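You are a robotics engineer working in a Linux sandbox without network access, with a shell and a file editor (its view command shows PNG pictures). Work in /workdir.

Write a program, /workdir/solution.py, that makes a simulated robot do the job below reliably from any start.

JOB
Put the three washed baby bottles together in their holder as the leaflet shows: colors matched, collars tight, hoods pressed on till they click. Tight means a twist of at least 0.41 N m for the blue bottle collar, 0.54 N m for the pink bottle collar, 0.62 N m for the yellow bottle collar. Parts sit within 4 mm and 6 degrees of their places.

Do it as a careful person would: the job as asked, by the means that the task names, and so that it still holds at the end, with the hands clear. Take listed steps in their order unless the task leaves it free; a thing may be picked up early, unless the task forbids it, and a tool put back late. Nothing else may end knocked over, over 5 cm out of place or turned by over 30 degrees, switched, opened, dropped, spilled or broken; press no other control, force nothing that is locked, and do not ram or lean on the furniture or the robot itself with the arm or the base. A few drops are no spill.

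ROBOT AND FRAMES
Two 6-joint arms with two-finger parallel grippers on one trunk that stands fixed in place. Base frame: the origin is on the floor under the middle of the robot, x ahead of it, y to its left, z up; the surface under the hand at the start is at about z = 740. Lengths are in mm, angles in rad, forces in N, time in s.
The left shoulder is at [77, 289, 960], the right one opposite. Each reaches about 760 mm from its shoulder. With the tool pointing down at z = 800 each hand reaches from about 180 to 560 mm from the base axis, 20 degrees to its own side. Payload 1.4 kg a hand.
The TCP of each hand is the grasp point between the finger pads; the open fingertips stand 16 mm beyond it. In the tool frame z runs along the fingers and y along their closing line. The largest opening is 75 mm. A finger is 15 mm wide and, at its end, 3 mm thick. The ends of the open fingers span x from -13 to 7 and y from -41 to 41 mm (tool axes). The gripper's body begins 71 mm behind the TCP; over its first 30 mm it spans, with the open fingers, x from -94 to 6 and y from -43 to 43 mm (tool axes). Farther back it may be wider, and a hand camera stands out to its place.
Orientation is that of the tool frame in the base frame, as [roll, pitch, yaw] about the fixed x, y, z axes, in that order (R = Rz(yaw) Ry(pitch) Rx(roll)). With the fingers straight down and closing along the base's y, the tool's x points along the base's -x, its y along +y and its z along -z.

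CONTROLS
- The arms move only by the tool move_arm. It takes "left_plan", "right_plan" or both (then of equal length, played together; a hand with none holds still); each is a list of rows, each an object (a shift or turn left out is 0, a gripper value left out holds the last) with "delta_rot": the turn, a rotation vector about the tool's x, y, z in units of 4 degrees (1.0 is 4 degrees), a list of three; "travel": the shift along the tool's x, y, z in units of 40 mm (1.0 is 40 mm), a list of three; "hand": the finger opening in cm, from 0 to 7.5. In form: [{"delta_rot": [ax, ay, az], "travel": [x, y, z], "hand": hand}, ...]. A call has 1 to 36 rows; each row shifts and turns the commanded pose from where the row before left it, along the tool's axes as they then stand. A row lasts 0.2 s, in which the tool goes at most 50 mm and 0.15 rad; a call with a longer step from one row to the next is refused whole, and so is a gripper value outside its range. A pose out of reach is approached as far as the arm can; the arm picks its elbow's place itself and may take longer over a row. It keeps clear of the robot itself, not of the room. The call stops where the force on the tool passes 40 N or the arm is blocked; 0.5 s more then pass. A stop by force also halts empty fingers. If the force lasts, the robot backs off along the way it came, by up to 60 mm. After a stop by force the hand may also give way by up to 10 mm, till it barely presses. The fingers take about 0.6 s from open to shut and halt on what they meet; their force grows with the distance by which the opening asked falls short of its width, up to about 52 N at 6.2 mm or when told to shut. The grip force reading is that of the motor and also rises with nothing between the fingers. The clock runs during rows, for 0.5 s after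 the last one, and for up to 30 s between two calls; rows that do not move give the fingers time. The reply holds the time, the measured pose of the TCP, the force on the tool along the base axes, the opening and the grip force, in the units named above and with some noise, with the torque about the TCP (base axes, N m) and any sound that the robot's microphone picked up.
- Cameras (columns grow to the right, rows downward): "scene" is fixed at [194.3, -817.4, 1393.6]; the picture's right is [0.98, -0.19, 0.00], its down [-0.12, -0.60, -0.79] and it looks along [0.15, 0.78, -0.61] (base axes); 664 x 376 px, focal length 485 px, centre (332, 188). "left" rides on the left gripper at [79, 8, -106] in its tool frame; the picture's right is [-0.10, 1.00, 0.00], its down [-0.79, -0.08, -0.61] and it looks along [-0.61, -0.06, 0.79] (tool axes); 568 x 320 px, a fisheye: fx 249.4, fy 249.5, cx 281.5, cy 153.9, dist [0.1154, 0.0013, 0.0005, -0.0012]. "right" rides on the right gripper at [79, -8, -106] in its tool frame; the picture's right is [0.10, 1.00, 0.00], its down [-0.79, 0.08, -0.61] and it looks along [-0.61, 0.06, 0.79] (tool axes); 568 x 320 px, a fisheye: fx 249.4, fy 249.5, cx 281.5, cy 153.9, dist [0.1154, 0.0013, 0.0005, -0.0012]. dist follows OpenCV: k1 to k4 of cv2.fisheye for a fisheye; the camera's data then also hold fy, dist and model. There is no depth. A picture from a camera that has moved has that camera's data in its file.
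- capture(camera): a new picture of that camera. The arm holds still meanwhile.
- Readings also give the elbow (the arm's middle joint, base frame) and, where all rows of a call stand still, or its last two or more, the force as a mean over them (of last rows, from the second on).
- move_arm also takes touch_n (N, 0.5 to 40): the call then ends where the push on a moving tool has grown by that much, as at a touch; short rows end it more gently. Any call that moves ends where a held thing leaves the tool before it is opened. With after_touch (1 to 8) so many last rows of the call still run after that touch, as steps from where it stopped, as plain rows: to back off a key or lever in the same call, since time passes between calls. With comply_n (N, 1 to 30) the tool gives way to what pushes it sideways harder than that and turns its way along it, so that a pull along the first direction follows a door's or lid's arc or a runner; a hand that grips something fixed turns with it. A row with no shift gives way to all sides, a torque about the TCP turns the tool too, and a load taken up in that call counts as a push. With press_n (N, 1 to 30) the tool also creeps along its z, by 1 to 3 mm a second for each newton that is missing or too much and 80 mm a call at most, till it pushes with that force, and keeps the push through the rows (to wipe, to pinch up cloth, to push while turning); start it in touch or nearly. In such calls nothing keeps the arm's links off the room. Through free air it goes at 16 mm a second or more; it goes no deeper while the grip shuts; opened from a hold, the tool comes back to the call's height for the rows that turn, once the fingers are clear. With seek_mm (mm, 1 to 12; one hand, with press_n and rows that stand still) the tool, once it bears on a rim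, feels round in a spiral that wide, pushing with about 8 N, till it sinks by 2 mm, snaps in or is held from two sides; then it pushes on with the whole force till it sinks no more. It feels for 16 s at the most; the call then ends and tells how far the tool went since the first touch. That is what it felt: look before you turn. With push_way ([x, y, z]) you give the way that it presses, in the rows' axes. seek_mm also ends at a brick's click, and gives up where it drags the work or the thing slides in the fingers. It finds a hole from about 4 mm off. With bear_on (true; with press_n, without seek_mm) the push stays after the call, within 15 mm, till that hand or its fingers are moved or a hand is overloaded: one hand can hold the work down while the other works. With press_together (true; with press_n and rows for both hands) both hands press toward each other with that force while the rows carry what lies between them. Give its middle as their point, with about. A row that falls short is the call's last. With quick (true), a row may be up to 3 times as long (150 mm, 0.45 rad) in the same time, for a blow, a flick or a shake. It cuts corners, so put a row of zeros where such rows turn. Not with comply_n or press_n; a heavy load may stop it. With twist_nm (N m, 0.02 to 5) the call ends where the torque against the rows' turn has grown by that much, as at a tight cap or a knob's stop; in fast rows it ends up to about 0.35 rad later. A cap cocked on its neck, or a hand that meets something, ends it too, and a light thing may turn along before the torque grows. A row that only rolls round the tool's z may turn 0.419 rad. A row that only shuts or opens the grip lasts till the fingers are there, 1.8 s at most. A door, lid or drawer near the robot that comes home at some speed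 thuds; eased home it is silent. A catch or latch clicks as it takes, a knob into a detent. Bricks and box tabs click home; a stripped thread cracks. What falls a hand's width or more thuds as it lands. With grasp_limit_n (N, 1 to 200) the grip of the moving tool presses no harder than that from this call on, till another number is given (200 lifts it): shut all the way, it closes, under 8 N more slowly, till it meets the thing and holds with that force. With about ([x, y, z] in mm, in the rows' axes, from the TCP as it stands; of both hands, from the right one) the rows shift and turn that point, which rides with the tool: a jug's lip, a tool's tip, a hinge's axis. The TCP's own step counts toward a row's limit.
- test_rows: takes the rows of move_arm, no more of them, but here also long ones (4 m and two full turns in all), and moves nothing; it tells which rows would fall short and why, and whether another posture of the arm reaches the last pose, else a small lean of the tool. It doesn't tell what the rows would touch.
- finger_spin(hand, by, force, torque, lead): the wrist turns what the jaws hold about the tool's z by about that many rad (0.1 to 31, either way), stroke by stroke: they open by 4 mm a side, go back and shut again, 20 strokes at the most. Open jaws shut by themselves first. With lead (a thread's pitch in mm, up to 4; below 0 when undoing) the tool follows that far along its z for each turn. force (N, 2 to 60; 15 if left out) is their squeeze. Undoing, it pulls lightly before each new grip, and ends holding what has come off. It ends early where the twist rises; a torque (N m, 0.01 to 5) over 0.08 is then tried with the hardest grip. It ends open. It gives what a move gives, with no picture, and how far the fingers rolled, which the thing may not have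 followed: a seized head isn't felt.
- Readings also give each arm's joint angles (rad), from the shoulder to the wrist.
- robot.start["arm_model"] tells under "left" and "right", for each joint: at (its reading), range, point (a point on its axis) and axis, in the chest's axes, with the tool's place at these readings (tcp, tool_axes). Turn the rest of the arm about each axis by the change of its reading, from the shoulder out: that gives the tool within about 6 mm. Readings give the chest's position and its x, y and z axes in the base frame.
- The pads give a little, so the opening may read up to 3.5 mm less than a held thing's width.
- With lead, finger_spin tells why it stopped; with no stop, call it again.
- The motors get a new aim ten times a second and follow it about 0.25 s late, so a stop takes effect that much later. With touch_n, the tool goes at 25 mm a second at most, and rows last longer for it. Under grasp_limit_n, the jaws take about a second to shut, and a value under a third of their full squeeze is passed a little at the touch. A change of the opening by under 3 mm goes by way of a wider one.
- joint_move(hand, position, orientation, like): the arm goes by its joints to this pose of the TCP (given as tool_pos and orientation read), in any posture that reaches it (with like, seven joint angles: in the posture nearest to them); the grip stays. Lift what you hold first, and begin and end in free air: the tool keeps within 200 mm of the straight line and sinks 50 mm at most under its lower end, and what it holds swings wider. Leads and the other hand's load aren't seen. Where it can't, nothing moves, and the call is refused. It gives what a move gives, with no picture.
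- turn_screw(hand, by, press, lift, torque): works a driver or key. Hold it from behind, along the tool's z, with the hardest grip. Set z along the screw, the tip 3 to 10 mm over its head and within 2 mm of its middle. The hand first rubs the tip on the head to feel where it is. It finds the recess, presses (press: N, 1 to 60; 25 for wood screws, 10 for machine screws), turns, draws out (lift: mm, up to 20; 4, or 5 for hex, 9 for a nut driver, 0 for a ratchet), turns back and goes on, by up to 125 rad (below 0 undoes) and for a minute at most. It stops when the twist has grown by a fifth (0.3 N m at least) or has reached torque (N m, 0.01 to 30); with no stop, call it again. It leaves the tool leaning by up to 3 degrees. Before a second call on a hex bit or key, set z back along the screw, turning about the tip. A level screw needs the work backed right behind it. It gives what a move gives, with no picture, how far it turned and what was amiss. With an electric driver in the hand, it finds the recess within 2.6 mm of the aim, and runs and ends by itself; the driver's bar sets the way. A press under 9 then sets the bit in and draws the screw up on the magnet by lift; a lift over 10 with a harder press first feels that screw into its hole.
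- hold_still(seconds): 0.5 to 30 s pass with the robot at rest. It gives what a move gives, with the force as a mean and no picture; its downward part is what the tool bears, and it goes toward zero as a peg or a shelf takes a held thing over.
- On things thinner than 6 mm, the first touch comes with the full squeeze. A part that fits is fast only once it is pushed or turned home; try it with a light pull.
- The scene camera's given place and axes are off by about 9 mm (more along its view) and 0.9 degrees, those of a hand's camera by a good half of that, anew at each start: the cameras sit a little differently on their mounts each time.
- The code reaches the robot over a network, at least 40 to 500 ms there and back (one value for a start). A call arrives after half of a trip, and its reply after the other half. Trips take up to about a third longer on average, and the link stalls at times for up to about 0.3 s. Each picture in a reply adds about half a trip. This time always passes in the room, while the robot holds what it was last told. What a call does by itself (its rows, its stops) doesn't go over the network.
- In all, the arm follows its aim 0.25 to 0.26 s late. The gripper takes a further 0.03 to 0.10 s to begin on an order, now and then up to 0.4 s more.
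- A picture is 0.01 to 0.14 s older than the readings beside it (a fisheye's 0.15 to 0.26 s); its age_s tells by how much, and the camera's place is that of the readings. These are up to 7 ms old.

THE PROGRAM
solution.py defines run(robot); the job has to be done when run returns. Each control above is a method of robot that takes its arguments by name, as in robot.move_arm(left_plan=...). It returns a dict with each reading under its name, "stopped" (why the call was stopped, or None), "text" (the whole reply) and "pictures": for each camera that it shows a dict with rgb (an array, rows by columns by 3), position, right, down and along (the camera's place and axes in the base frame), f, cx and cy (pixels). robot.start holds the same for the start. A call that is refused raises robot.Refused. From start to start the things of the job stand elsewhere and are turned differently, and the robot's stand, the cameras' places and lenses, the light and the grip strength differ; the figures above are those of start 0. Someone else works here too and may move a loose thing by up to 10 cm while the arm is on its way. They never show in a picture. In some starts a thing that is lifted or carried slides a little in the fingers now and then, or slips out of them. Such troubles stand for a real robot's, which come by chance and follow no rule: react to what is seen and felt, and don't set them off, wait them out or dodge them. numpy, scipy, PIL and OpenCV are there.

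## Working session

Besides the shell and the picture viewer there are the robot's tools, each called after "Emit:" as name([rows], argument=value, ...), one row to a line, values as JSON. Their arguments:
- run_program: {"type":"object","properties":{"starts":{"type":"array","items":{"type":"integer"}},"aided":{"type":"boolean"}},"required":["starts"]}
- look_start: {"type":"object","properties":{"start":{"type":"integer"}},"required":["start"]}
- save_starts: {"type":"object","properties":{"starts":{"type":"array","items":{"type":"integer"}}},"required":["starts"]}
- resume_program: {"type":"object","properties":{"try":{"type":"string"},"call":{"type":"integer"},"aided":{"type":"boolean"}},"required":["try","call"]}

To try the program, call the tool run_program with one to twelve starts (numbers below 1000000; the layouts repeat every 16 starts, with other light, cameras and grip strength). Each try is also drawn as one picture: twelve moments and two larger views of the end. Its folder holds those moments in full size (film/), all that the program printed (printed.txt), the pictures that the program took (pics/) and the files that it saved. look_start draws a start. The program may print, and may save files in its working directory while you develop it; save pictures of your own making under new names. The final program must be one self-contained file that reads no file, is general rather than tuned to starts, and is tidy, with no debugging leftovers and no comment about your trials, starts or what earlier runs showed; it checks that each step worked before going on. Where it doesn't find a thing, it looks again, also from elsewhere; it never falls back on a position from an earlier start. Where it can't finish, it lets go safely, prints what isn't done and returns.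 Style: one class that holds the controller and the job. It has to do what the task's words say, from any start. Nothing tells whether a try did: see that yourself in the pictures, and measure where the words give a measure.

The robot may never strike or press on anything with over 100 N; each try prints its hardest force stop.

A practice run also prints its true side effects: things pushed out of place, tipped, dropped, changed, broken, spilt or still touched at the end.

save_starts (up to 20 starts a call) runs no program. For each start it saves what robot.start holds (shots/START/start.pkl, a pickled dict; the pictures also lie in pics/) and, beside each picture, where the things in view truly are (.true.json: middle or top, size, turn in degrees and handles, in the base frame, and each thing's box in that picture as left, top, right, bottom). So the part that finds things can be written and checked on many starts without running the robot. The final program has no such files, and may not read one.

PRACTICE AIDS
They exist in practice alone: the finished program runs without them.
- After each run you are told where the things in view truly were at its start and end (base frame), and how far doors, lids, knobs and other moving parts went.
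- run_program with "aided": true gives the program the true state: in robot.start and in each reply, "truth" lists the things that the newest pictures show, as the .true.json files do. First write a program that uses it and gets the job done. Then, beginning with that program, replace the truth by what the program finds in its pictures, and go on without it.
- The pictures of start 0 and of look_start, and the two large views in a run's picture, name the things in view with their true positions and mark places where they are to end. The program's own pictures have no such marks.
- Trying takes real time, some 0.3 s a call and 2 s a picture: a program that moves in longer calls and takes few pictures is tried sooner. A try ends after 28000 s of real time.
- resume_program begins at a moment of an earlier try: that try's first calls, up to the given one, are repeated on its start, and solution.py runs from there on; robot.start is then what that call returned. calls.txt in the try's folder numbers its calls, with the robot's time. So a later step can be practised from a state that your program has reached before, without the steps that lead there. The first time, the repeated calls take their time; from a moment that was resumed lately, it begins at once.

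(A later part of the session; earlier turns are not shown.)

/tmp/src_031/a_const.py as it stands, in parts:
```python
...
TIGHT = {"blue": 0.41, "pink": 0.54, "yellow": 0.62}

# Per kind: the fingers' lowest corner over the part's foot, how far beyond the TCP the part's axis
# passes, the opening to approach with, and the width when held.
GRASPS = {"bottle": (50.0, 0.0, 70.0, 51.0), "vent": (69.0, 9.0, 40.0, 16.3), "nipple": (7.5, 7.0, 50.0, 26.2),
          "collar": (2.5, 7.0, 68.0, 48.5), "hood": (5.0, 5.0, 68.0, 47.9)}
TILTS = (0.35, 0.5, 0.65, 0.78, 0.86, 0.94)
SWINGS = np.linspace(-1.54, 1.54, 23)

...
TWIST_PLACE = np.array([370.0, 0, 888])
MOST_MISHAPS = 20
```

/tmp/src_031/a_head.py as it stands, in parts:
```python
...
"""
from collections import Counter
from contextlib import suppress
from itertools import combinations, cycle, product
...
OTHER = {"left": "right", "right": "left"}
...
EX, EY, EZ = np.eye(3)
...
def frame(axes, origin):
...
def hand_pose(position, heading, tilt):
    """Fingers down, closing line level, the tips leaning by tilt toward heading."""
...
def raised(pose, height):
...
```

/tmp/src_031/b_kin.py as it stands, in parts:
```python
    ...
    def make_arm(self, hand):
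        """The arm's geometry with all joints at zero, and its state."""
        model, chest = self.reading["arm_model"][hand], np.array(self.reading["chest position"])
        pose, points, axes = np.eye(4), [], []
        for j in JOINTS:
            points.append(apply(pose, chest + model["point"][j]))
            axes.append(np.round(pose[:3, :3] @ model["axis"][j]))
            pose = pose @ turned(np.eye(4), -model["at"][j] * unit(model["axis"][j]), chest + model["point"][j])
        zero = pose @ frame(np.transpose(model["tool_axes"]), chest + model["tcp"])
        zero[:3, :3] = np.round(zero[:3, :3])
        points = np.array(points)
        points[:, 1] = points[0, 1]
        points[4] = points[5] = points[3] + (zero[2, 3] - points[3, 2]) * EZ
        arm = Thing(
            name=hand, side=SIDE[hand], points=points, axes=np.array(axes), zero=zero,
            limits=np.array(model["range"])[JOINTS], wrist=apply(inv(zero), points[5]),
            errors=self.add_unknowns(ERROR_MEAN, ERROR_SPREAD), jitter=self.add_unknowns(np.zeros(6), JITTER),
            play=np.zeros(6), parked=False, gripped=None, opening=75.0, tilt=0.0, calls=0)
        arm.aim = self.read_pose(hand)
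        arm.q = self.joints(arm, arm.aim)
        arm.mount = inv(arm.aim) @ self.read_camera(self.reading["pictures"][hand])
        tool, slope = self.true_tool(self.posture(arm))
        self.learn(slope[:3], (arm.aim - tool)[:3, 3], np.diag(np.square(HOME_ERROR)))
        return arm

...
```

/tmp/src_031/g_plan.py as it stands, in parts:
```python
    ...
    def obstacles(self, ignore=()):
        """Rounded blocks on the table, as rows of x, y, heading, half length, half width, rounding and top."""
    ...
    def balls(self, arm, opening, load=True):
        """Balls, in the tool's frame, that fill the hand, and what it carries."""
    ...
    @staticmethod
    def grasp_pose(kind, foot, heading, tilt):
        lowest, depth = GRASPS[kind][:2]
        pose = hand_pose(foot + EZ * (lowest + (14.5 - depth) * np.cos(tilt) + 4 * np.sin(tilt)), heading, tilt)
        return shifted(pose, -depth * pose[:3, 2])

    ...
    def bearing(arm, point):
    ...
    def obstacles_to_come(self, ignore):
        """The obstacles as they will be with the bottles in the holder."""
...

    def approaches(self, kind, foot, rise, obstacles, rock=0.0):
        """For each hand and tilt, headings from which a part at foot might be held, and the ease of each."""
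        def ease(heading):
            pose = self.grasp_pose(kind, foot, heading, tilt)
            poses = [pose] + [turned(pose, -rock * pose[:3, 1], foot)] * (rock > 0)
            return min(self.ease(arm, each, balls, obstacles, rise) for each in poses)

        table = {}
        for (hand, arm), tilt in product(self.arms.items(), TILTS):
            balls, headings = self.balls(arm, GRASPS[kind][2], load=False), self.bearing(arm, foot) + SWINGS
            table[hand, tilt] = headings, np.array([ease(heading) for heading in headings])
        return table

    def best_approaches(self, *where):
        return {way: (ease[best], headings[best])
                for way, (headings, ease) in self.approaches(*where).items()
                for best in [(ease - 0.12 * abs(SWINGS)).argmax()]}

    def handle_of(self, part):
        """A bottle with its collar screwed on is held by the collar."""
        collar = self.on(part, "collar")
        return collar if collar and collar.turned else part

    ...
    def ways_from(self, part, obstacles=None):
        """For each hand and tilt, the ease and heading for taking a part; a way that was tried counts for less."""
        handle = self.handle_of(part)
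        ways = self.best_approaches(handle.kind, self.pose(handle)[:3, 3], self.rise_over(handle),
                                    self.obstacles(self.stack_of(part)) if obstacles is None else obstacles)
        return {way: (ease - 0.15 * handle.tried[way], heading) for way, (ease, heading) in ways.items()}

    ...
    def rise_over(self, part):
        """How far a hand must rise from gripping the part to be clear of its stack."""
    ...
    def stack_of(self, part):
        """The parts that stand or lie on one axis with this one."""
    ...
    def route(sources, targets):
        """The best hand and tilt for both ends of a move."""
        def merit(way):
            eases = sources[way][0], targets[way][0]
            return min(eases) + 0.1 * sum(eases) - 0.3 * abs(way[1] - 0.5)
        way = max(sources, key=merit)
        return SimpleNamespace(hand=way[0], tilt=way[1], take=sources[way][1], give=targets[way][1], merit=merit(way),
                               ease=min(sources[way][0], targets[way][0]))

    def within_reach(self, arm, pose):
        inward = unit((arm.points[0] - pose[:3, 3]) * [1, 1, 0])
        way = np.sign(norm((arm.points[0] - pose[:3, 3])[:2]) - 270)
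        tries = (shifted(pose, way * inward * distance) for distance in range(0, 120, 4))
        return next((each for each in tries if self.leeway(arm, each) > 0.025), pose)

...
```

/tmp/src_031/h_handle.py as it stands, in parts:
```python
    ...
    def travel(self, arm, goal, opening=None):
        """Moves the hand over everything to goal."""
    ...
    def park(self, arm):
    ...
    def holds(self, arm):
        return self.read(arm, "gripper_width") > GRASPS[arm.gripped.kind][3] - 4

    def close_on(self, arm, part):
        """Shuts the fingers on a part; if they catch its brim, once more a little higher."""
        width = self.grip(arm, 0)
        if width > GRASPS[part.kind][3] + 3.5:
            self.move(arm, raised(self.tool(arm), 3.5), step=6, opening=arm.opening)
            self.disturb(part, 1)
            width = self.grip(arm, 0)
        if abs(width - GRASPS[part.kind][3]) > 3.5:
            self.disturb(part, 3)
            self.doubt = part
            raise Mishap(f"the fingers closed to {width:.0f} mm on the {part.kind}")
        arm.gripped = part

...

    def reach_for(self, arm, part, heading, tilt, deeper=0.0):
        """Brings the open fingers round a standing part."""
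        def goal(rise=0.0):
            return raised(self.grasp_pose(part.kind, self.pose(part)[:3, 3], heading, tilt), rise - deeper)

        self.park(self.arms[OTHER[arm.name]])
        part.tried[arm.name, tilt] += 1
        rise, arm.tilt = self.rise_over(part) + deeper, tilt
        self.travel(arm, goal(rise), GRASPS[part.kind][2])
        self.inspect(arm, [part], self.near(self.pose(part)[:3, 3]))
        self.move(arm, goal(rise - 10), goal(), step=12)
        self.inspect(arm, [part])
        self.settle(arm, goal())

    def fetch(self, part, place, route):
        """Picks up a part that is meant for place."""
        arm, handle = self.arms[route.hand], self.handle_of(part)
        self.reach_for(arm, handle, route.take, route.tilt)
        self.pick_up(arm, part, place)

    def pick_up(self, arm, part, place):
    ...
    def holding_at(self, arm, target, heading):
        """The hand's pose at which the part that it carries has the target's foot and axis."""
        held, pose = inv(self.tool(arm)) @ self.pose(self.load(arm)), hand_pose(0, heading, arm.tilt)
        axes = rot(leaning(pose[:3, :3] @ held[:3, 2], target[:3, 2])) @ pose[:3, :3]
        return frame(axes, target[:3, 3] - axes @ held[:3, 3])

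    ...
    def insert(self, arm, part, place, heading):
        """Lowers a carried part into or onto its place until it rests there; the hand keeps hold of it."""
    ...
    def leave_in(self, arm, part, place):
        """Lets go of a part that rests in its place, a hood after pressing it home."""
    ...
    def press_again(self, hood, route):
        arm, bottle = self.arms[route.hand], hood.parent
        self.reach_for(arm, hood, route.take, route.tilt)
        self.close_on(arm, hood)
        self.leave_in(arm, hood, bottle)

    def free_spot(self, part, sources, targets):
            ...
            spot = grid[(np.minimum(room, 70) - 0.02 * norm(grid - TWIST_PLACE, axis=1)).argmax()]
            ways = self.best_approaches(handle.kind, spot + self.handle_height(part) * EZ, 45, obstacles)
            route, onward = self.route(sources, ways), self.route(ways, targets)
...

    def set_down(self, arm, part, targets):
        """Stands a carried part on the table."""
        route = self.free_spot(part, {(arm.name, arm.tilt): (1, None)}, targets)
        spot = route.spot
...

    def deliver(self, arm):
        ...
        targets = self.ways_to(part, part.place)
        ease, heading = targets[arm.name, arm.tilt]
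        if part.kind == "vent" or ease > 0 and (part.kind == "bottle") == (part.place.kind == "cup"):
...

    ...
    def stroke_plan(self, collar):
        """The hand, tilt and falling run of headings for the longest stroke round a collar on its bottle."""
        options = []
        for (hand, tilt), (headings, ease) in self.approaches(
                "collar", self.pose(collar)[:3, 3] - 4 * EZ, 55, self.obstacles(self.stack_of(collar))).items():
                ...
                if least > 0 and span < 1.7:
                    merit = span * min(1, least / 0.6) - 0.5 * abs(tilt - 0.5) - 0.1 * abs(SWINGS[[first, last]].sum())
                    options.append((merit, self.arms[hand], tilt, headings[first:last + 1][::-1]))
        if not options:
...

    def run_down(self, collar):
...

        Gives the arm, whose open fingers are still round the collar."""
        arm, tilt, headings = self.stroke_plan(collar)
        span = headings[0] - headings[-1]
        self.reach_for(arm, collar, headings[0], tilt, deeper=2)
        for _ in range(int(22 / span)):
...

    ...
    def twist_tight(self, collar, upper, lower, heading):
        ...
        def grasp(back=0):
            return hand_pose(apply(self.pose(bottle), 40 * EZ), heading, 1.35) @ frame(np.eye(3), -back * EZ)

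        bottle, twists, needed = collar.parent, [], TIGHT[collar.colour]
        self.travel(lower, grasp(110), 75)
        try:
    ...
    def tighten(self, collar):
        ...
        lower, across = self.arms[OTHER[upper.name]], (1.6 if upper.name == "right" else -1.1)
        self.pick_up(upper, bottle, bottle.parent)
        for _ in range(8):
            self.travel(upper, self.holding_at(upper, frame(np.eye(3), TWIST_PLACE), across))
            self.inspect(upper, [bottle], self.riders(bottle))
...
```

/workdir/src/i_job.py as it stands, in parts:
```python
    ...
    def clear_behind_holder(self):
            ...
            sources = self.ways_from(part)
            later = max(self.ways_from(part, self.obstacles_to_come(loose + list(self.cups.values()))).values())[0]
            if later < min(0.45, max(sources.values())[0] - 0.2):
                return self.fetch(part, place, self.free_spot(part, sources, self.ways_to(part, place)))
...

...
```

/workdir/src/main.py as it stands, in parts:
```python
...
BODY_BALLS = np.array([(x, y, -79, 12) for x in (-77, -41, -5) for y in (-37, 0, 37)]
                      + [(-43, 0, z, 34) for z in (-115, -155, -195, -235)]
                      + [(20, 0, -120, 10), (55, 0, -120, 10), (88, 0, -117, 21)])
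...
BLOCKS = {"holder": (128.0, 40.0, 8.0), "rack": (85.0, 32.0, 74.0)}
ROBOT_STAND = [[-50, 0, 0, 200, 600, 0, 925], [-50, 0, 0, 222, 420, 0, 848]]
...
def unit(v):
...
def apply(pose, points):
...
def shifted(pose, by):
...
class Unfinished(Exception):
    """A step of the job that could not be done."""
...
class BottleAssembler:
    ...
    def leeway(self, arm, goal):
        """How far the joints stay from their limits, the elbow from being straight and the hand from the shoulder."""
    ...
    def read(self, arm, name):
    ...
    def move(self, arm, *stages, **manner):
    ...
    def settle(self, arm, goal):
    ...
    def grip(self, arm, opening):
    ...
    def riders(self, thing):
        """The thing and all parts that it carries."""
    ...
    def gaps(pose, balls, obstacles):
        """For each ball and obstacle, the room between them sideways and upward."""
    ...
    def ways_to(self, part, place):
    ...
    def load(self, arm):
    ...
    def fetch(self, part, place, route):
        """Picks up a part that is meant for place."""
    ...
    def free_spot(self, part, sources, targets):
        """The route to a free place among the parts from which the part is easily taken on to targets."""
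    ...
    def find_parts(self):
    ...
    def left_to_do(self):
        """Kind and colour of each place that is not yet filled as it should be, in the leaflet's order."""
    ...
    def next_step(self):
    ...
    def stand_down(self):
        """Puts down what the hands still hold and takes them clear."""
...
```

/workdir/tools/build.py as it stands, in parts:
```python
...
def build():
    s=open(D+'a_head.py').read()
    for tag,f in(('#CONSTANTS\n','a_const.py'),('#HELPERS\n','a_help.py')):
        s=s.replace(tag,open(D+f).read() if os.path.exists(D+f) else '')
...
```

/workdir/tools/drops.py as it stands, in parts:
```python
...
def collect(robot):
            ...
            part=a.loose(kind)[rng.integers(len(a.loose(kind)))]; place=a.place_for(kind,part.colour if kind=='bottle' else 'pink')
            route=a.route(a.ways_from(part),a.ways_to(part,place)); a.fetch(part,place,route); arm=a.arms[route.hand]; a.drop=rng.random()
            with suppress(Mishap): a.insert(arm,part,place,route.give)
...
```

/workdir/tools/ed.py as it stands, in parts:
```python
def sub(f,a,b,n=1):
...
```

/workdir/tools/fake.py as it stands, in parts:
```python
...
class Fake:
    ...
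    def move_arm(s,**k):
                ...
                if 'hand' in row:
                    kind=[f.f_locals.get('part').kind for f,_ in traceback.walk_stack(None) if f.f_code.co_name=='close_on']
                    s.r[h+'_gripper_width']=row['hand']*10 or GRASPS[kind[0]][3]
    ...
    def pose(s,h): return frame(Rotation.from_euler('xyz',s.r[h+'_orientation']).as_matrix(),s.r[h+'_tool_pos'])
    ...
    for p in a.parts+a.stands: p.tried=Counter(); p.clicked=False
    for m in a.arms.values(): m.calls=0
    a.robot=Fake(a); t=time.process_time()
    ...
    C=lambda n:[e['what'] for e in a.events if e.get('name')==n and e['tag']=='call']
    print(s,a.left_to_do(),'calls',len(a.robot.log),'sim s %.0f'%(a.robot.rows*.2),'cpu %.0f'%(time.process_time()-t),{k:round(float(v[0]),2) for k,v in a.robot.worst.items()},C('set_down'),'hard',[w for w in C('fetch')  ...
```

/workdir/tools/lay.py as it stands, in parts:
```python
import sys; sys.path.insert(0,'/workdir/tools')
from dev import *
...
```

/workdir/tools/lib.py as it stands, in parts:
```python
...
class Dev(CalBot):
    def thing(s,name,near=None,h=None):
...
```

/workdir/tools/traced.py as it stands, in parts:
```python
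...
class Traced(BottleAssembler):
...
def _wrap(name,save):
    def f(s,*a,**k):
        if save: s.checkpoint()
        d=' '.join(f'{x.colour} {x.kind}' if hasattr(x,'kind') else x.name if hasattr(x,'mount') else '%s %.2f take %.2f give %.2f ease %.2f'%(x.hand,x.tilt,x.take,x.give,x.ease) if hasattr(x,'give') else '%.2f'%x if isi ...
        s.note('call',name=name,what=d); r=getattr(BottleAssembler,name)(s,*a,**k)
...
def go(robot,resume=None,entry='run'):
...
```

```bash
cd /workdir; export PYTHONWARNINGS=ignore; cat tools/ed.py; python - <<'E'
import sys; sys.path.insert(0,'/workdir/tools')
from ed import *
import inspect
sub('a_head.py','from collections import Counter\n','from collections import Counter, namedtuple\n')
sub('a_const.py','''# Per kind: the fingers' lowest corner over the part's foot, how far beyond the TCP the part's axis
# passes, the opening to approach with, and the width when held.
GRASPS = {"bottle": (50.0, 0.0, 70.0, 51.0), "vent": (69.0, 9.0, 40.0, 16.3), "nipple": (7.5, 7.0, 50.0, 26.2),
          "collar": (2.5, 7.0, 68.0, 48.5), "hood": (5.0, 5.0, 68.0, 47.9)}
TILTS = (0.35, 0.5, 0.65, 0.78, 0.86, 0.94)
''','''# Per grasp: the fingers' lowest corner over the part's foot, how far beyond the TCP the part's axis
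# passes, the opening to approach with, and the width when held.
GRASPS = {"bottle": (50.0, 0.0, 70.0, 51.0), "vent": (69.0, 9.0, 40.0, 16.3), "nipple": (7.5, 7.0, 50.0, 26.2),
          "teat": (24.5, 7.0, 40.0, 9.8), "collar": (2.5, 7.0, 68.0, 48.5), "hood": (5.0, 5.0, 68.0, 47.9)}
TILTS = (0.35, 0.5, 0.65, 0.78, 0.86, 0.94, 1.05, 1.17)
''')
sub('a_const.py','MOST_MISHAPS = 20\n','OUT_OF_REACH = -1.05\nMOST_MISHAPS = 20\n\nWay = namedtuple("Way", "hand tilt grasp")\n')
sub('b_kin.py','opening=75.0, tilt=0.0, calls=0','opening=75.0, way=None, calls=0')
sub('g_plan.py','''    def grasp_pose(kind, foot, heading, tilt):
        lowest, depth = GRASPS[kind][:2]''','''    def grasp_pose(grasp, foot, heading, tilt):
        lowest, depth = GRASPS[grasp][:2]''')
sub('g_plan.py','''    def approaches(self, kind, foot, rise, obstacles, rock=0.0):''','''    def approaches(self, grasp, foot, rise, obstacles, rock=0.0):''')
sub('g_plan.py','pose = self.grasp_pose(kind, foot, heading, tilt)','pose = self.grasp_pose(grasp, foot, heading, tilt)')
sub('g_plan.py','''self.balls(arm, GRASPS[kind][2], load=False), self.bearing(arm, foot) + SWINGS
            table[hand, tilt] =''','''self.balls(arm, GRASPS[grasp][2], load=False), self.bearing(arm, foot) + SWINGS
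            table[Way(hand, tilt, grasp)] =''')
sub('g_plan.py','''    def handle_of(self, part):''','''    def ways_at(self, kind, *where):
        """The ways to take up or put down a part. Where the hand cannot get low, a nipple is held by its teat."""
        by_teat = self.best_approaches("teat", *where) if kind == "nipple" else {}
        return self.best_approaches(kind, *where) | {
            way: (min(ease, ease / 2), heading) for way, (ease, heading) in by_teat.items()}

    def handle_of(self, part):''')
sub('g_plan.py','''        """For each hand and tilt, the ease and heading for taking a part; a way that was tried counts for less."""
        handle = self.handle_of(part)
        ways = self.best_approaches(handle.kind, self.pose(handle)[:3, 3], self.rise_over(handle),
                                    self.obstacles(self.stack_of(part)) if obstacles is None else obstacles)''','''        """For each way, the ease and heading for taking a part; a way that was tried counts for less."""
        handle = self.handle_of(part)
        ways = self.ways_at(handle.kind, self.pose(handle)[:3, 3], self.rise_over(handle),
                            self.obstacles(self.stack_of(part)) if obstacles is None else obstacles)''')
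sub('g_plan.py','''        """The best hand and tilt for both ends of a move."""''','''        """The best way for both ends of a move."""''')
sub('g_plan.py','''0.3 * abs(way[1] - 0.5)
        way = max(sources, key=merit)
        return SimpleNamespace(hand=way[0], tilt=way[1], take=sources[way][1], give=targets[way][1], merit=merit(way),''','''0.3 * abs(way.tilt - 0.5)
        way = max((way for way in sources if way in targets), key=merit)
        return SimpleNamespace(way=way, take=sources[way][1], give=targets[way][1], merit=merit(way),''')
sub('g_plan.py','range(0, 120, 4)','range(0, 200, 4)')
H='h_handle.py'
sub(H,'GRASPS[arm.gripped.kind][3] - 4','GRASPS[arm.way.grasp][3] - 4')
sub(H,'''        width = self.grip(arm, 0)
        if width > GRASPS[part.kind][3] + 3.5:''','''        width, usual = self.grip(arm, 0), GRASPS[arm.way.grasp][3]
        if width > usual + 3.5:''')
sub(H,'if abs(width - GRASPS[part.kind][3]) > 3.5:','if abs(width - usual) > 3.5:')
sub(H,'''    def reach_for(self, arm, part, heading, tilt, deeper=0.0):
        """Brings the open fingers round a standing part."""
        def goal(rise=0.0):
            return raised(self.grasp_pose(part.kind, self.pose(part)[:3, 3], heading, tilt), rise - deeper)

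        self.park(self.arms[OTHER[arm.name]])
        part.tried[arm.name, tilt] += 1
        rise, arm.tilt = self.rise_over(part) + deeper, tilt
        self.travel(arm, goal(rise), GRASPS[part.kind][2])''','''    def reach_for(self, part, way, heading, deeper=0.0):
        """Brings the open fingers round a standing part; gives the arm."""
        def goal(rise=0.0):
            return raised(self.grasp_pose(way.grasp, self.pose(part)[:3, 3], heading, way.tilt), rise - deeper)

        arm = self.arms[way.hand]
        self.park(self.arms[OTHER[arm.name]])
        part.tried[way] += 1
        rise, arm.way = self.rise_over(part) + deeper, way
        self.travel(arm, goal(rise), GRASPS[way.grasp][2])''')
sub(H,'''        self.settle(arm, goal())

''','''        self.settle(arm, goal())
        return arm

''')
sub(H,'''        arm, handle = self.arms[route.hand], self.handle_of(part)
        self.reach_for(arm, handle, route.take, route.tilt)
        self.pick_up(arm, part, place)''','''        if route.ease < OUT_OF_REACH:
            raise Unfinished(f"no hand can bring the {part.colour} {part.kind} to its place")
        self.pick_up(self.reach_for(self.handle_of(part), route.way, route.take), part, place)''')
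sub(H,'hand_pose(0, heading, arm.tilt)','hand_pose(0, heading, arm.way.tilt)')
sub(H,'''        arm, bottle = self.arms[route.hand], hood.parent
        self.reach_for(arm, hood, route.take, route.tilt)
        self.close_on(arm, hood)
        self.leave_in(arm, hood, bottle)''','''        arm = self.reach_for(hood, route.way, route.take)
        self.close_on(arm, hood)
        self.leave_in(arm, hood, hood.parent)''')
sub(H,'ways = self.best_approaches(handle.kind, spot','ways = self.ways_at(handle.kind, spot')
sub(H,'{(arm.name, arm.tilt): (1, None)}','{arm.way: (1, None)}')
sub(H,'ease, heading = targets[arm.name, arm.tilt]','ease, heading = targets.get(arm.way, (OUT_OF_REACH, None))')
sub(H,'''        """The hand, tilt and falling run of headings''','''        """The way and the falling run of headings''')
sub(H,'for (hand, tilt), (headings, ease) in self.approaches(','for way, (headings, ease) in self.approaches(')
sub(H,'''                    merit = span * min(1, least / 0.6) - 0.5 * abs(tilt - 0.5) - 0.1 * abs(SWINGS[[first, last]].sum())
                    options.append((merit, self.arms[hand], tilt, headings[first:last + 1][::-1]))''','''                    awkward = 0.5 * abs(way.tilt - 0.5) + 0.1 * abs(SWINGS[[first, last]].sum())
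                    options.append((span * min(1, least / 0.6) - awkward, way, headings[first:last + 1][::-1]))''')
sub(H,'''        arm, tilt, headings = self.stroke_plan(collar)
        span = headings[0] - headings[-1]
        self.reach_for(arm, collar, headings[0], tilt, deeper=2)''','''        way, headings = self.stroke_plan(collar)
        span, tilt = headings[0] - headings[-1], way.tilt
        arm = self.reach_for(collar, way, headings[0], deeper=2)''')
sub(H,'''40 * EZ), heading, 1.35) @ frame(np.eye(3), -back * EZ)

        bottle, twists, needed = collar.parent, [], TIGHT[collar.colour]
''','''40 * EZ), heading, lower.way.tilt) @ frame(np.eye(3), -back * EZ)

        bottle, twists, needed = collar.parent, [], TIGHT[collar.colour]
        lower.way = Way(lower.name, 1.35, "bottle")
''')
sub(H,'''        self.pick_up(upper, bottle, bottle.parent)
        for _ in range(8):
            self.travel(upper, self.holding_at(upper, frame(np.eye(3), TWIST_PLACE), across))''','''        ahead = min(self.pose(cup)[0, 3] - 70 for cup in self.cups.values())
        place = frame(np.eye(3), [np.clip(ahead, 310, TWIST_PLACE[0]), *TWIST_PLACE[1:]])
        self.pick_up(upper, bottle, bottle.parent)
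        for _ in range(8):
            self.travel(upper, self.holding_at(upper, place, across))''')
sub('i_job.py','''            later = max(self.ways_from(part, self.obstacles_to_come(loose + list(self.cups.values()))).values())[0]
            if later < min(0.45, max(sources.values())[0] - 0.2):''','''            later = max(self.ways_from(part, self.obstacles_to_come(loose)).values())[0]
            if later < min(0.45, max(sources.values())[0] - 0.1):''')
E
python tools/build.py
sed -i "s/'%s %.2f take %.2f give %.2f ease %.2f'%(x.hand,x.tilt,x.take,x.give,x.ease)/'%s %.2f %s take %.2f give %.2f ease %.2f'%(*x.way,x.take,x.give,x.ease)/" tools/traced.py
sed -i "s/kind=\[f.f_locals.get('part').kind for f,_ in traceback.walk_stack(None) if f.f_code.co_name=='close_on'\]/kind=[arm.way and arm.way.grasp]/; s/for m in a.arms.values(): m.calls=0/for m in a.arms.values(): m.calls=0; m.way=None/; s/float(w.split()\[-1\])<.35\]/float(w.split()[-1])<.35 or 'teat' in w or ' 1.05 ' in w or ' 1.17 ' in w]/; s/,a.robot.most)/,flush=True)/" tools/fake.py
sed -i 's/a.arms\[route.hand\]/a.arms[route.way.hand]/' tools/drops.py
(python tools/fake.py 101 120 122 133 136 > /tmp/f1.txt 2>&1 &) ; python tools/fake.py 158 163 127 162 8 6 > /tmp/f2.txt 2>&1; cat /tmp/f1.txt /tmp/f2.txt
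```

```text
def sub(f,a,b,n=1):
    f=f if '/' in f else '/workdir/src/'+f
    s=open(f).read(); assert a in s,(f,a); open(f,'w').write(s.replace(a,b) if n==0 else s.replace(a,b,n))
def cut(f,a,b,new):
    f=f if '/' in f else '/workdir/src/'+f
    s=open(f).read(); i=s.index(a); j=s.index(b,i) if b else len(s); open(f,'w').write(s[:i]+new+s[j:])
1799 lines
101 Unfinished('no hand can bring the amber nipple to its place') [('fetch_next', 1723), ('f', 40), ('fetch', 1338)]
101 [('nipple', 'pink'), ('collar', 'blue'), ('collar', 'pink'), ('collar', 'yellow'), ('hood', 'blue'), ('hood', 'pink'), ('hood', 'yellow')] calls 153 sim s 250 cpu 28 {'park': 11.25, 'lee': 0.03, 'reach_for': 4.27, 'insert': 12.69, 'set_down': 26.82} ['left pink bottle '] hard ['amber nipple pink bottle right 0.78 nipple take 0.55 give 0.37 ease -1.07'] 8
120 [] calls 434 sim s 788 cpu 39 {'park': 10.85, 'lee': 0.01, 'reach_for': -3.58, 'insert': -3.2, 'tighten': 13.96, 'twist_tight': 40.12, 'look_from': 8.84} [] hard ['pink bottle pink cup right 1.17 bottle take 0.56 give -0.05 ease 0.49', 'amber nipple yellow bottle right 0.86 nipple take 0.31 give 0.07 ease -0.53'] 18
122 [] calls 433 sim s 769 cpu 36 {'park': 9.46, 'lee': 0.03, 'reach_for': 4.49, 'insert': 10.2, 'tighten': 14.19, 'twist_tight': 39.92, 'look_from': 8.81} [] hard ['pink bottle pink cup left 1.17 bottle take -0.26 give -0.02 ease 0.55'] 18
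133 [] calls 489 sim s 906 cpu 42 {'park': 8.93, 'lee': 0.02, 'reach_for': 4.44, 'insert': 3.13, 'set_down': 11.0, 'tighten': 10.52, 'twist_tight': 47.91, 'look_from': 47.65} ['left amber nipple '] hard ['amber nipple yellow bottle left 0.94 teat take -0.52 give -0.64 ease 0.11'] 18
136 [] calls 447 sim s 806 cpu 40 {'park': 9.5, 'lee': 0.02, 'reach_for': 5.58, 'insert': 8.19, 'tighten': 5.94, 'twist_tight': 40.16, 'set_down': 8.81, 'look_from': 8.56} ['left yellow hood '] hard ['yellow hood yellow bottle left 0.78 hood take -1.88 give -0.76 ease -0.09'] 18
158 [] calls 468 sim s 880 cpu 53 {'park': 9.63, 'lee': 0.02, 'reach_for': 4.26, 'set_down': 19.66, 'insert': 3.47, 'tighten': 14.23, 'twist_tight': 47.09, 'look_from': 8.8} ['left amber nipple '] hard ['pink bottle pink cup left 1.17 bottle take -0.02 give -0.14 ease 0.51', 'green vent blue bottle right 1.05 vent take 0.37 give 0.68 ease 0.78'] 18
163 Unfinished('no hand can bring the amber nipple to its place') [('fetch_next', 1723), ('f', 40), ('fetch', 1338)]
163 [('nipple', 'yellow'), ('collar', 'blue'), ('collar', 'pink'), ('collar', 'yellow'), ('hood', 'blue'), ('hood', 'pink'), ('hood', 'yellow')] calls 134 sim s 190 cpu 22 {'park': 99.0, 'lee': 0.03, 'reach_for': 4.7, 'insert': 9.76} [] hard ['pink bottle pink cup right 1.05 bottle take -0.38 give 0.08 ease 0.64', 'amber nipple yellow bottle right 0.50 nipple take 0.46 give 0.05 ease -1.07'] 8
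127 [] calls 429 sim s 761 cpu 40 {'park': 8.35, 'lee': 0.03, 'reach_for': 5.3, 'insert': 4.78, 'tighten': 13.33, 'twist_tight': 40.38, 'look_from': 8.18} [] hard [] 18
162 [] calls 443 sim s 809 cpu 38 {'park': 9.99, 'lee': 0.03, 'reach_for': 5.52, 'insert': 7.14, 'tighten': 5.91, 'twist_tight': 37.86, 'look_from': 7.94} [] hard [] 18
8 [] calls 463 sim s 860 cpu 47 {'park': 8.83, 'lee': 0.03, 'reach_for': 4.38, 'set_down': 13.97, 'insert': 7.14, 'tighten': 11.66, 'twist_tight': 40.09, 'look_from': 8.31} ['right amber nipple '] hard ['amber nipple pink cup right 0.86 teat take 0.28 give 0.32 ease 0.36'] 18
6 [] calls 464 sim s 848 cpu 35 {'park': 12.61, 'lee': 0.03, 'reach_for': 4.52, 'insert': 3.76, 'tighten': 13.91, 'twist_tight': 40.23, 'set_down': 32.01, 'look_from': 8.79} ['right blue hood '] hard ['yellow bottle yellow cup right 0.65 bottle take 1.05 give 0.43 ease 1.00', 'green vent blue bottle right 1.05 vent take -0.03 give 0.68 ease 0.77', 'amber nipple yellow bottle left 0.94 nipple take -0.16 give -0.29 ease 0.18'] 18
```

```bash
cd /workdir; export PYTHONWARNINGS=ignore; sed -i 's/"teat": (24.5, 7.0, 40.0, 9.8)/"teat": (24.5, 9.0, 40.0, 9.8)/' src/a_const.py; python tools/build.py; python - <<'E'
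import sys; sys.path.insert(0,'/workdir/tools')
from dev import *
from main import *
for s,pos in ((120,(702,-97)),(133,(713,37)),(100,(684,-48)),(8,(678,-26)),(6,(747,191))):
    a=pickle.load(open(f'/tmp/world{s}.pkl','rb'))
    for p in a.parts: p.tried=Counter()
    p=min(a.parts,key=lambda p:norm(a.pose(p)[:2,3]-pos)); print(s,p.kind,a.pose(p)[:3,3])
    loose=[q for q in a.parts if q.parent is None]
    for nm,o in (('now',None),('later',a.obstacles_to_come(loose)),('free',np.array(ROBOT_STAND))):
        print('  ',nm,sorted(((round(float(v[0]),2),tuple(k),round(float(v[1]),2)) for k,v in a.ways_from(p,o).items()),reverse=True)[:5])
arm=a.arms['left']
for tilt in (.65,.72,.78,.86,.94,1.0,1.05,1.08):
    ok=[r for r in range(100,800,2) if min(a.leeway(arm,raised(a.grasp_pose('teat',np.array([60+r*np.cos(.4),300-r*np.sin(.4),740]),-.4,tilt),z)) for z in (0,45))>0]
    P=a.grasp_pose('teat',np.array([600,300,740.]),0,tilt); print(tilt,ok[-1],(apply(P,BODY_BALLS[-1,:3])-[600,300,761]).round())
E
```

```text
1799 lines
120 nipple [701.83 -97.26 740.17]
   now [(0.11, ('right', 0.78, 'teat'), 0.31), (-0.24, ('right', 0.94, 'teat'), 0.31), (-0.26, ('right', 0.86, 'teat'), 0.31), (-0.3, ('right', 0.86, 'nipple'), 0.31), (-0.35, ('right', 0.78, 'nipple'), 0.31)]
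   later [(-0.0, ('right', 0.78, 'teat'), 0.31), (-0.25, ('right', 0.94, 'teat'), 0.31), (-0.26, ('right', 0.86, 'teat'), 0.31), (-0.3, ('right', 0.86, 'nipple'), 0.31), (-0.35, ('right', 0.78, 'nipple'), 0.31)]
   free [(0.88, ('right', 0.86, 'nipple'), 0.31), (0.5, ('right', 0.94, 'teat'), 0.31), (0.5, ('right', 0.86, 'teat'), 0.31), (0.29, ('right', 0.78, 'nipple'), 0.31), (0.19, ('right', 0.94, 'nipple'), 0.31)]
133 nipple [712.89  37.43 740.17]
   now [(-0.12, ('left', 0.94, 'teat'), -0.38), (-0.71, ('left', 0.94, 'nipple'), -0.52), (-0.74, ('left', 1.05, 'teat'), -0.52), (-0.76, ('left', 1.05, 'nipple'), -0.52), (-0.85, ('left', 1.17, 'teat'), -0.52)]
   later [(0.15, ('left', 0.94, 'teat'), -0.52), (0.09, ('left', 1.05, 'teat'), -0.66), (-0.71, ('left', 0.94, 'nipple'), -0.52), (-0.76, ('left', 1.05, 'nipple'), -0.52), (-0.85, ('left', 1.17, 'teat'), -0.52)]
   free [(0.3, ('left', 0.94, 'teat'), -0.38), (0.19, ('left', 0.94, 'nipple'), -0.38), (0.09, ('left', 1.05, 'teat'), -0.38), (-0.76, ('left', 1.05, 'nipple'), -0.38), (-0.85, ('right', 1.17, 'teat'), 0.48)]
100 nipple [684.01 -48.08 740.03]
   now [(0.45, ('right', 0.86, 'teat'), 0.1), (0.36, ('right', 0.94, 'teat'), 0.24), (0.09, ('right', 0.86, 'nipple'), 0.24), (0.09, ('right', 0.78, 'teat'), 0.38), (0.04, ('right', 0.78, 'nipple'), 0.24)]
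   later [(-0.52, ('right', 0.78, 'nipple'), 0.24), (-0.63, ('right', 0.78, 'teat'), 0.38), (-0.77, ('right', 0.86, 'nipple'), 0.38), (-0.82, ('right', 0.86, 'teat'), 0.38), (-0.97, ('right', 0.94, 'teat'), 0.94)]
   free [(0.87, ('right', 0.86, 'nipple'), 0.38), (0.5, ('right', 0.94, 'teat'), 0.38), (0.5, ('right', 0.86, 'teat'), 0.38), (0.26, ('right', 0.78, 'nipple'), 0.38), (0.18, ('right', 0.94, 'nipple'), 0.38)]
8 nipple [678.39 -25.53 739.97]
   now [(0.33, ('right', 0.86, 'teat'), 0.28), (0.31, ('right', 0.94, 'teat'), 0.28), (0.28, ('left', 0.94, 'teat'), -0.34), (0.2, ('right', 0.86, 'nipple'), 0.28), (0.18, ('right', 0.94, 'nipple'), 0.28)]
   later [(-1.02, ('left', 1.05, 'teat'), 0.08), (-1.04, ('right', 0.78, 'nipple'), 0.42), (-1.05, ('right', 1.17, 'nipple'), -0.42), (-1.07, ('right', 1.17, 'teat'), -0.56), (-1.07, ('right', 1.05, 'teat'), -0.42)]
   free [(0.87, ('right', 0.86, 'nipple'), 0.42), (0.5, ('right', 0.94, 'teat'), 0.42), (0.5, ('right', 0.86, 'teat'), 0.42), (0.45, ('left', 0.94, 'teat'), -0.48), (0.18, ('right', 0.94, 'nipple'), 0.42)]
6 nipple [747.16 190.74 739.97]
   now [(0.5, ('left', 0.94, 'teat'), -0.16), (0.18, ('left', 0.94, 'nipple'), -0.16), (0.08, ('left', 1.05, 'teat'), -0.16), (-0.78, ('left', 1.05, 'nipple'), -0.16), (-0.87, ('left', 1.17, 'teat'), -0.16)]
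   later [(0.5, ('left', 0.94, 'teat'), -0.16), (0.18, ('left', 0.94, 'nipple'), -0.16), (0.08, ('left', 1.05, 'teat'), -0.16), (-0.78, ('left', 1.05, 'nipple'), -0.16), (-0.87, ('left', 1.17, 'teat'), -0.16)]
   free [(0.5, ('left', 0.94, 'teat'), -0.16), (0.18, ('left', 0.94, 'nipple'), -0.16), (0.08, ('left', 1.05, 'teat'), -0.16), (-0.78, ('left', 1.05, 'nipple'), -0.16), (-0.87, ('left', 1.17, 'teat'), -0.16)]
0.65 642 [-146.    0.   57.]
0.72 660 [-149.    0.   47.]
0.78 674 [-151.    0.   38.]
0.86 692 [-153.    0.   26.]
0.94 708 [-154.    0.   13.]
1.0 718 [-154.    0.    4.]
1.05 728 [-153.    0.   -4.]
1.08 732 [-153.    0.   -9.]
```

```bash
cd /workdir; export PYTHONWARNINGS=ignore; cat > tools/probe.py <<'E'
"""dev only: forces the steep ways and the teat grasp; corrupts beliefs as if things had been moved"""
from traced import *
class Steep(Traced):
    steep=False
    def route(s,sources,targets):
        high={w:v for w,v in sources.items() if w.tilt>1 and w in targets and min(v[0],targets[w][0])>.1}
        top={w:v for w,v in high.items() if w.tilt>1.1}
        return Traced.route((top or high) if s.steep and high else sources,targets)
    def until(s,done,most=40):
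        for _ in range(most):
            if done() and not s.shaken and not any(s.load(m) for m in s.arms.values()): return
            try: s.next_step()
            except Mishap as m: main.print('Trying again: %s'%m); s.shaken=True
    def steep_test(s):
        s.find_parts(); s.cleared=True
        for part,tilt in zip(sorted(s.loose('nipple'),key=lambda p:s.pose(p)[0,3]),(.65,1.05,.94)):
            W=s.ways_from(part); src={w:v for w,v in W.items() if w.grasp=='teat' and w.tilt==tilt and v[0]>0} or {w:v for w,v in W.items() if w.grasp=='teat'}
            r=s.free_spot(part,src,s.ways_to(part,s.cups['pink']))
            if r.ease>0:
                try: s.fetch(part,s.cups['pink'],r); main.print('teat %.2f width %.1f'%(r.way.tilt,s.read(s.arms[r.way.hand],'gripper_width')))
                except Mishap as m: main.print('Trying again: %s'%m); s.shaken=True
                s.until(lambda:not s.doubt)
        s.steep=True; s.until(lambda:s.left_to_do()[0][0]=='nipple'); s.stand_down()
        main.print(str([e['what'].split(' take')[0][-24:] for e in s.events if e.get('name')=='fetch' and e['tag']=='call']))
    def misplace(s,thing):
        rng=np.random.default_rng(len(s.robot.log)); O=s.obstacles(s.riders(thing)); P=s.pose(thing)
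        pts=np.array([[0,0,0,thing.shape.radius]]) if thing.shape else np.array([[x*BLOCKS[thing.kind][0],y*BLOCKS[thing.kind][1],0,0] for x in np.linspace(-1,1,9) for y in(-1,0,1)])
        tries=[]
        for _ in range(300):
            d=rng.uniform(40,100)*unit([*rng.normal(size=2),0]); Q=shifted(P,d)
            if norm((Q[:3,3]-[60,300*np.sign(Q[1,3]),0])[:2])<600: tries.append((min(8,s.gaps(Q,pts,O)[0].min()),len(tries),d))
        d=max(tries)[2]; thing.local=shifted(thing.local,d); main.print('MISPLACED %s by %s'%(thing.kind,d[:2].round()))
    def moved_test(s):
        s.find_parts(); s.until(lambda:s.cleared); k=int(os.getcwd().split('start')[-1])
        s.misplace(s.loose('bottle')[k%3]); n=k%3
        s.until(lambda:len(s.left_to_do())<=15-n); s.misplace(s.holder); s.until(lambda:len(s.left_to_do())<=12-n%2)
        s.misplace(s.rack); s.until(lambda:len(s.left_to_do())<=9)
        s.misplace(s.holder); s.until(lambda:len(s.left_to_do())<=8); s.stand_down(); main.print(str(s.left_to_do()))
def probe(robot,entry):
    import traced; traced.Traced,old=Steep,traced.Traced
    try: go(robot,entry=entry)
    finally: traced.Traced=old
E
sed -i 's/return Traced.route(/return BottleAssembler.route(/' tools/probe.py
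cat > solution.py <<'E'
import sys, os; sys.path.insert(0,'/workdir/tools')
from probe import probe
def run(robot): probe(robot,'steep_test' if int(os.getcwd().split('start')[-1])%16 in (6,8,2,15) else 'moved_test')
E
```

```text
(no output)
```

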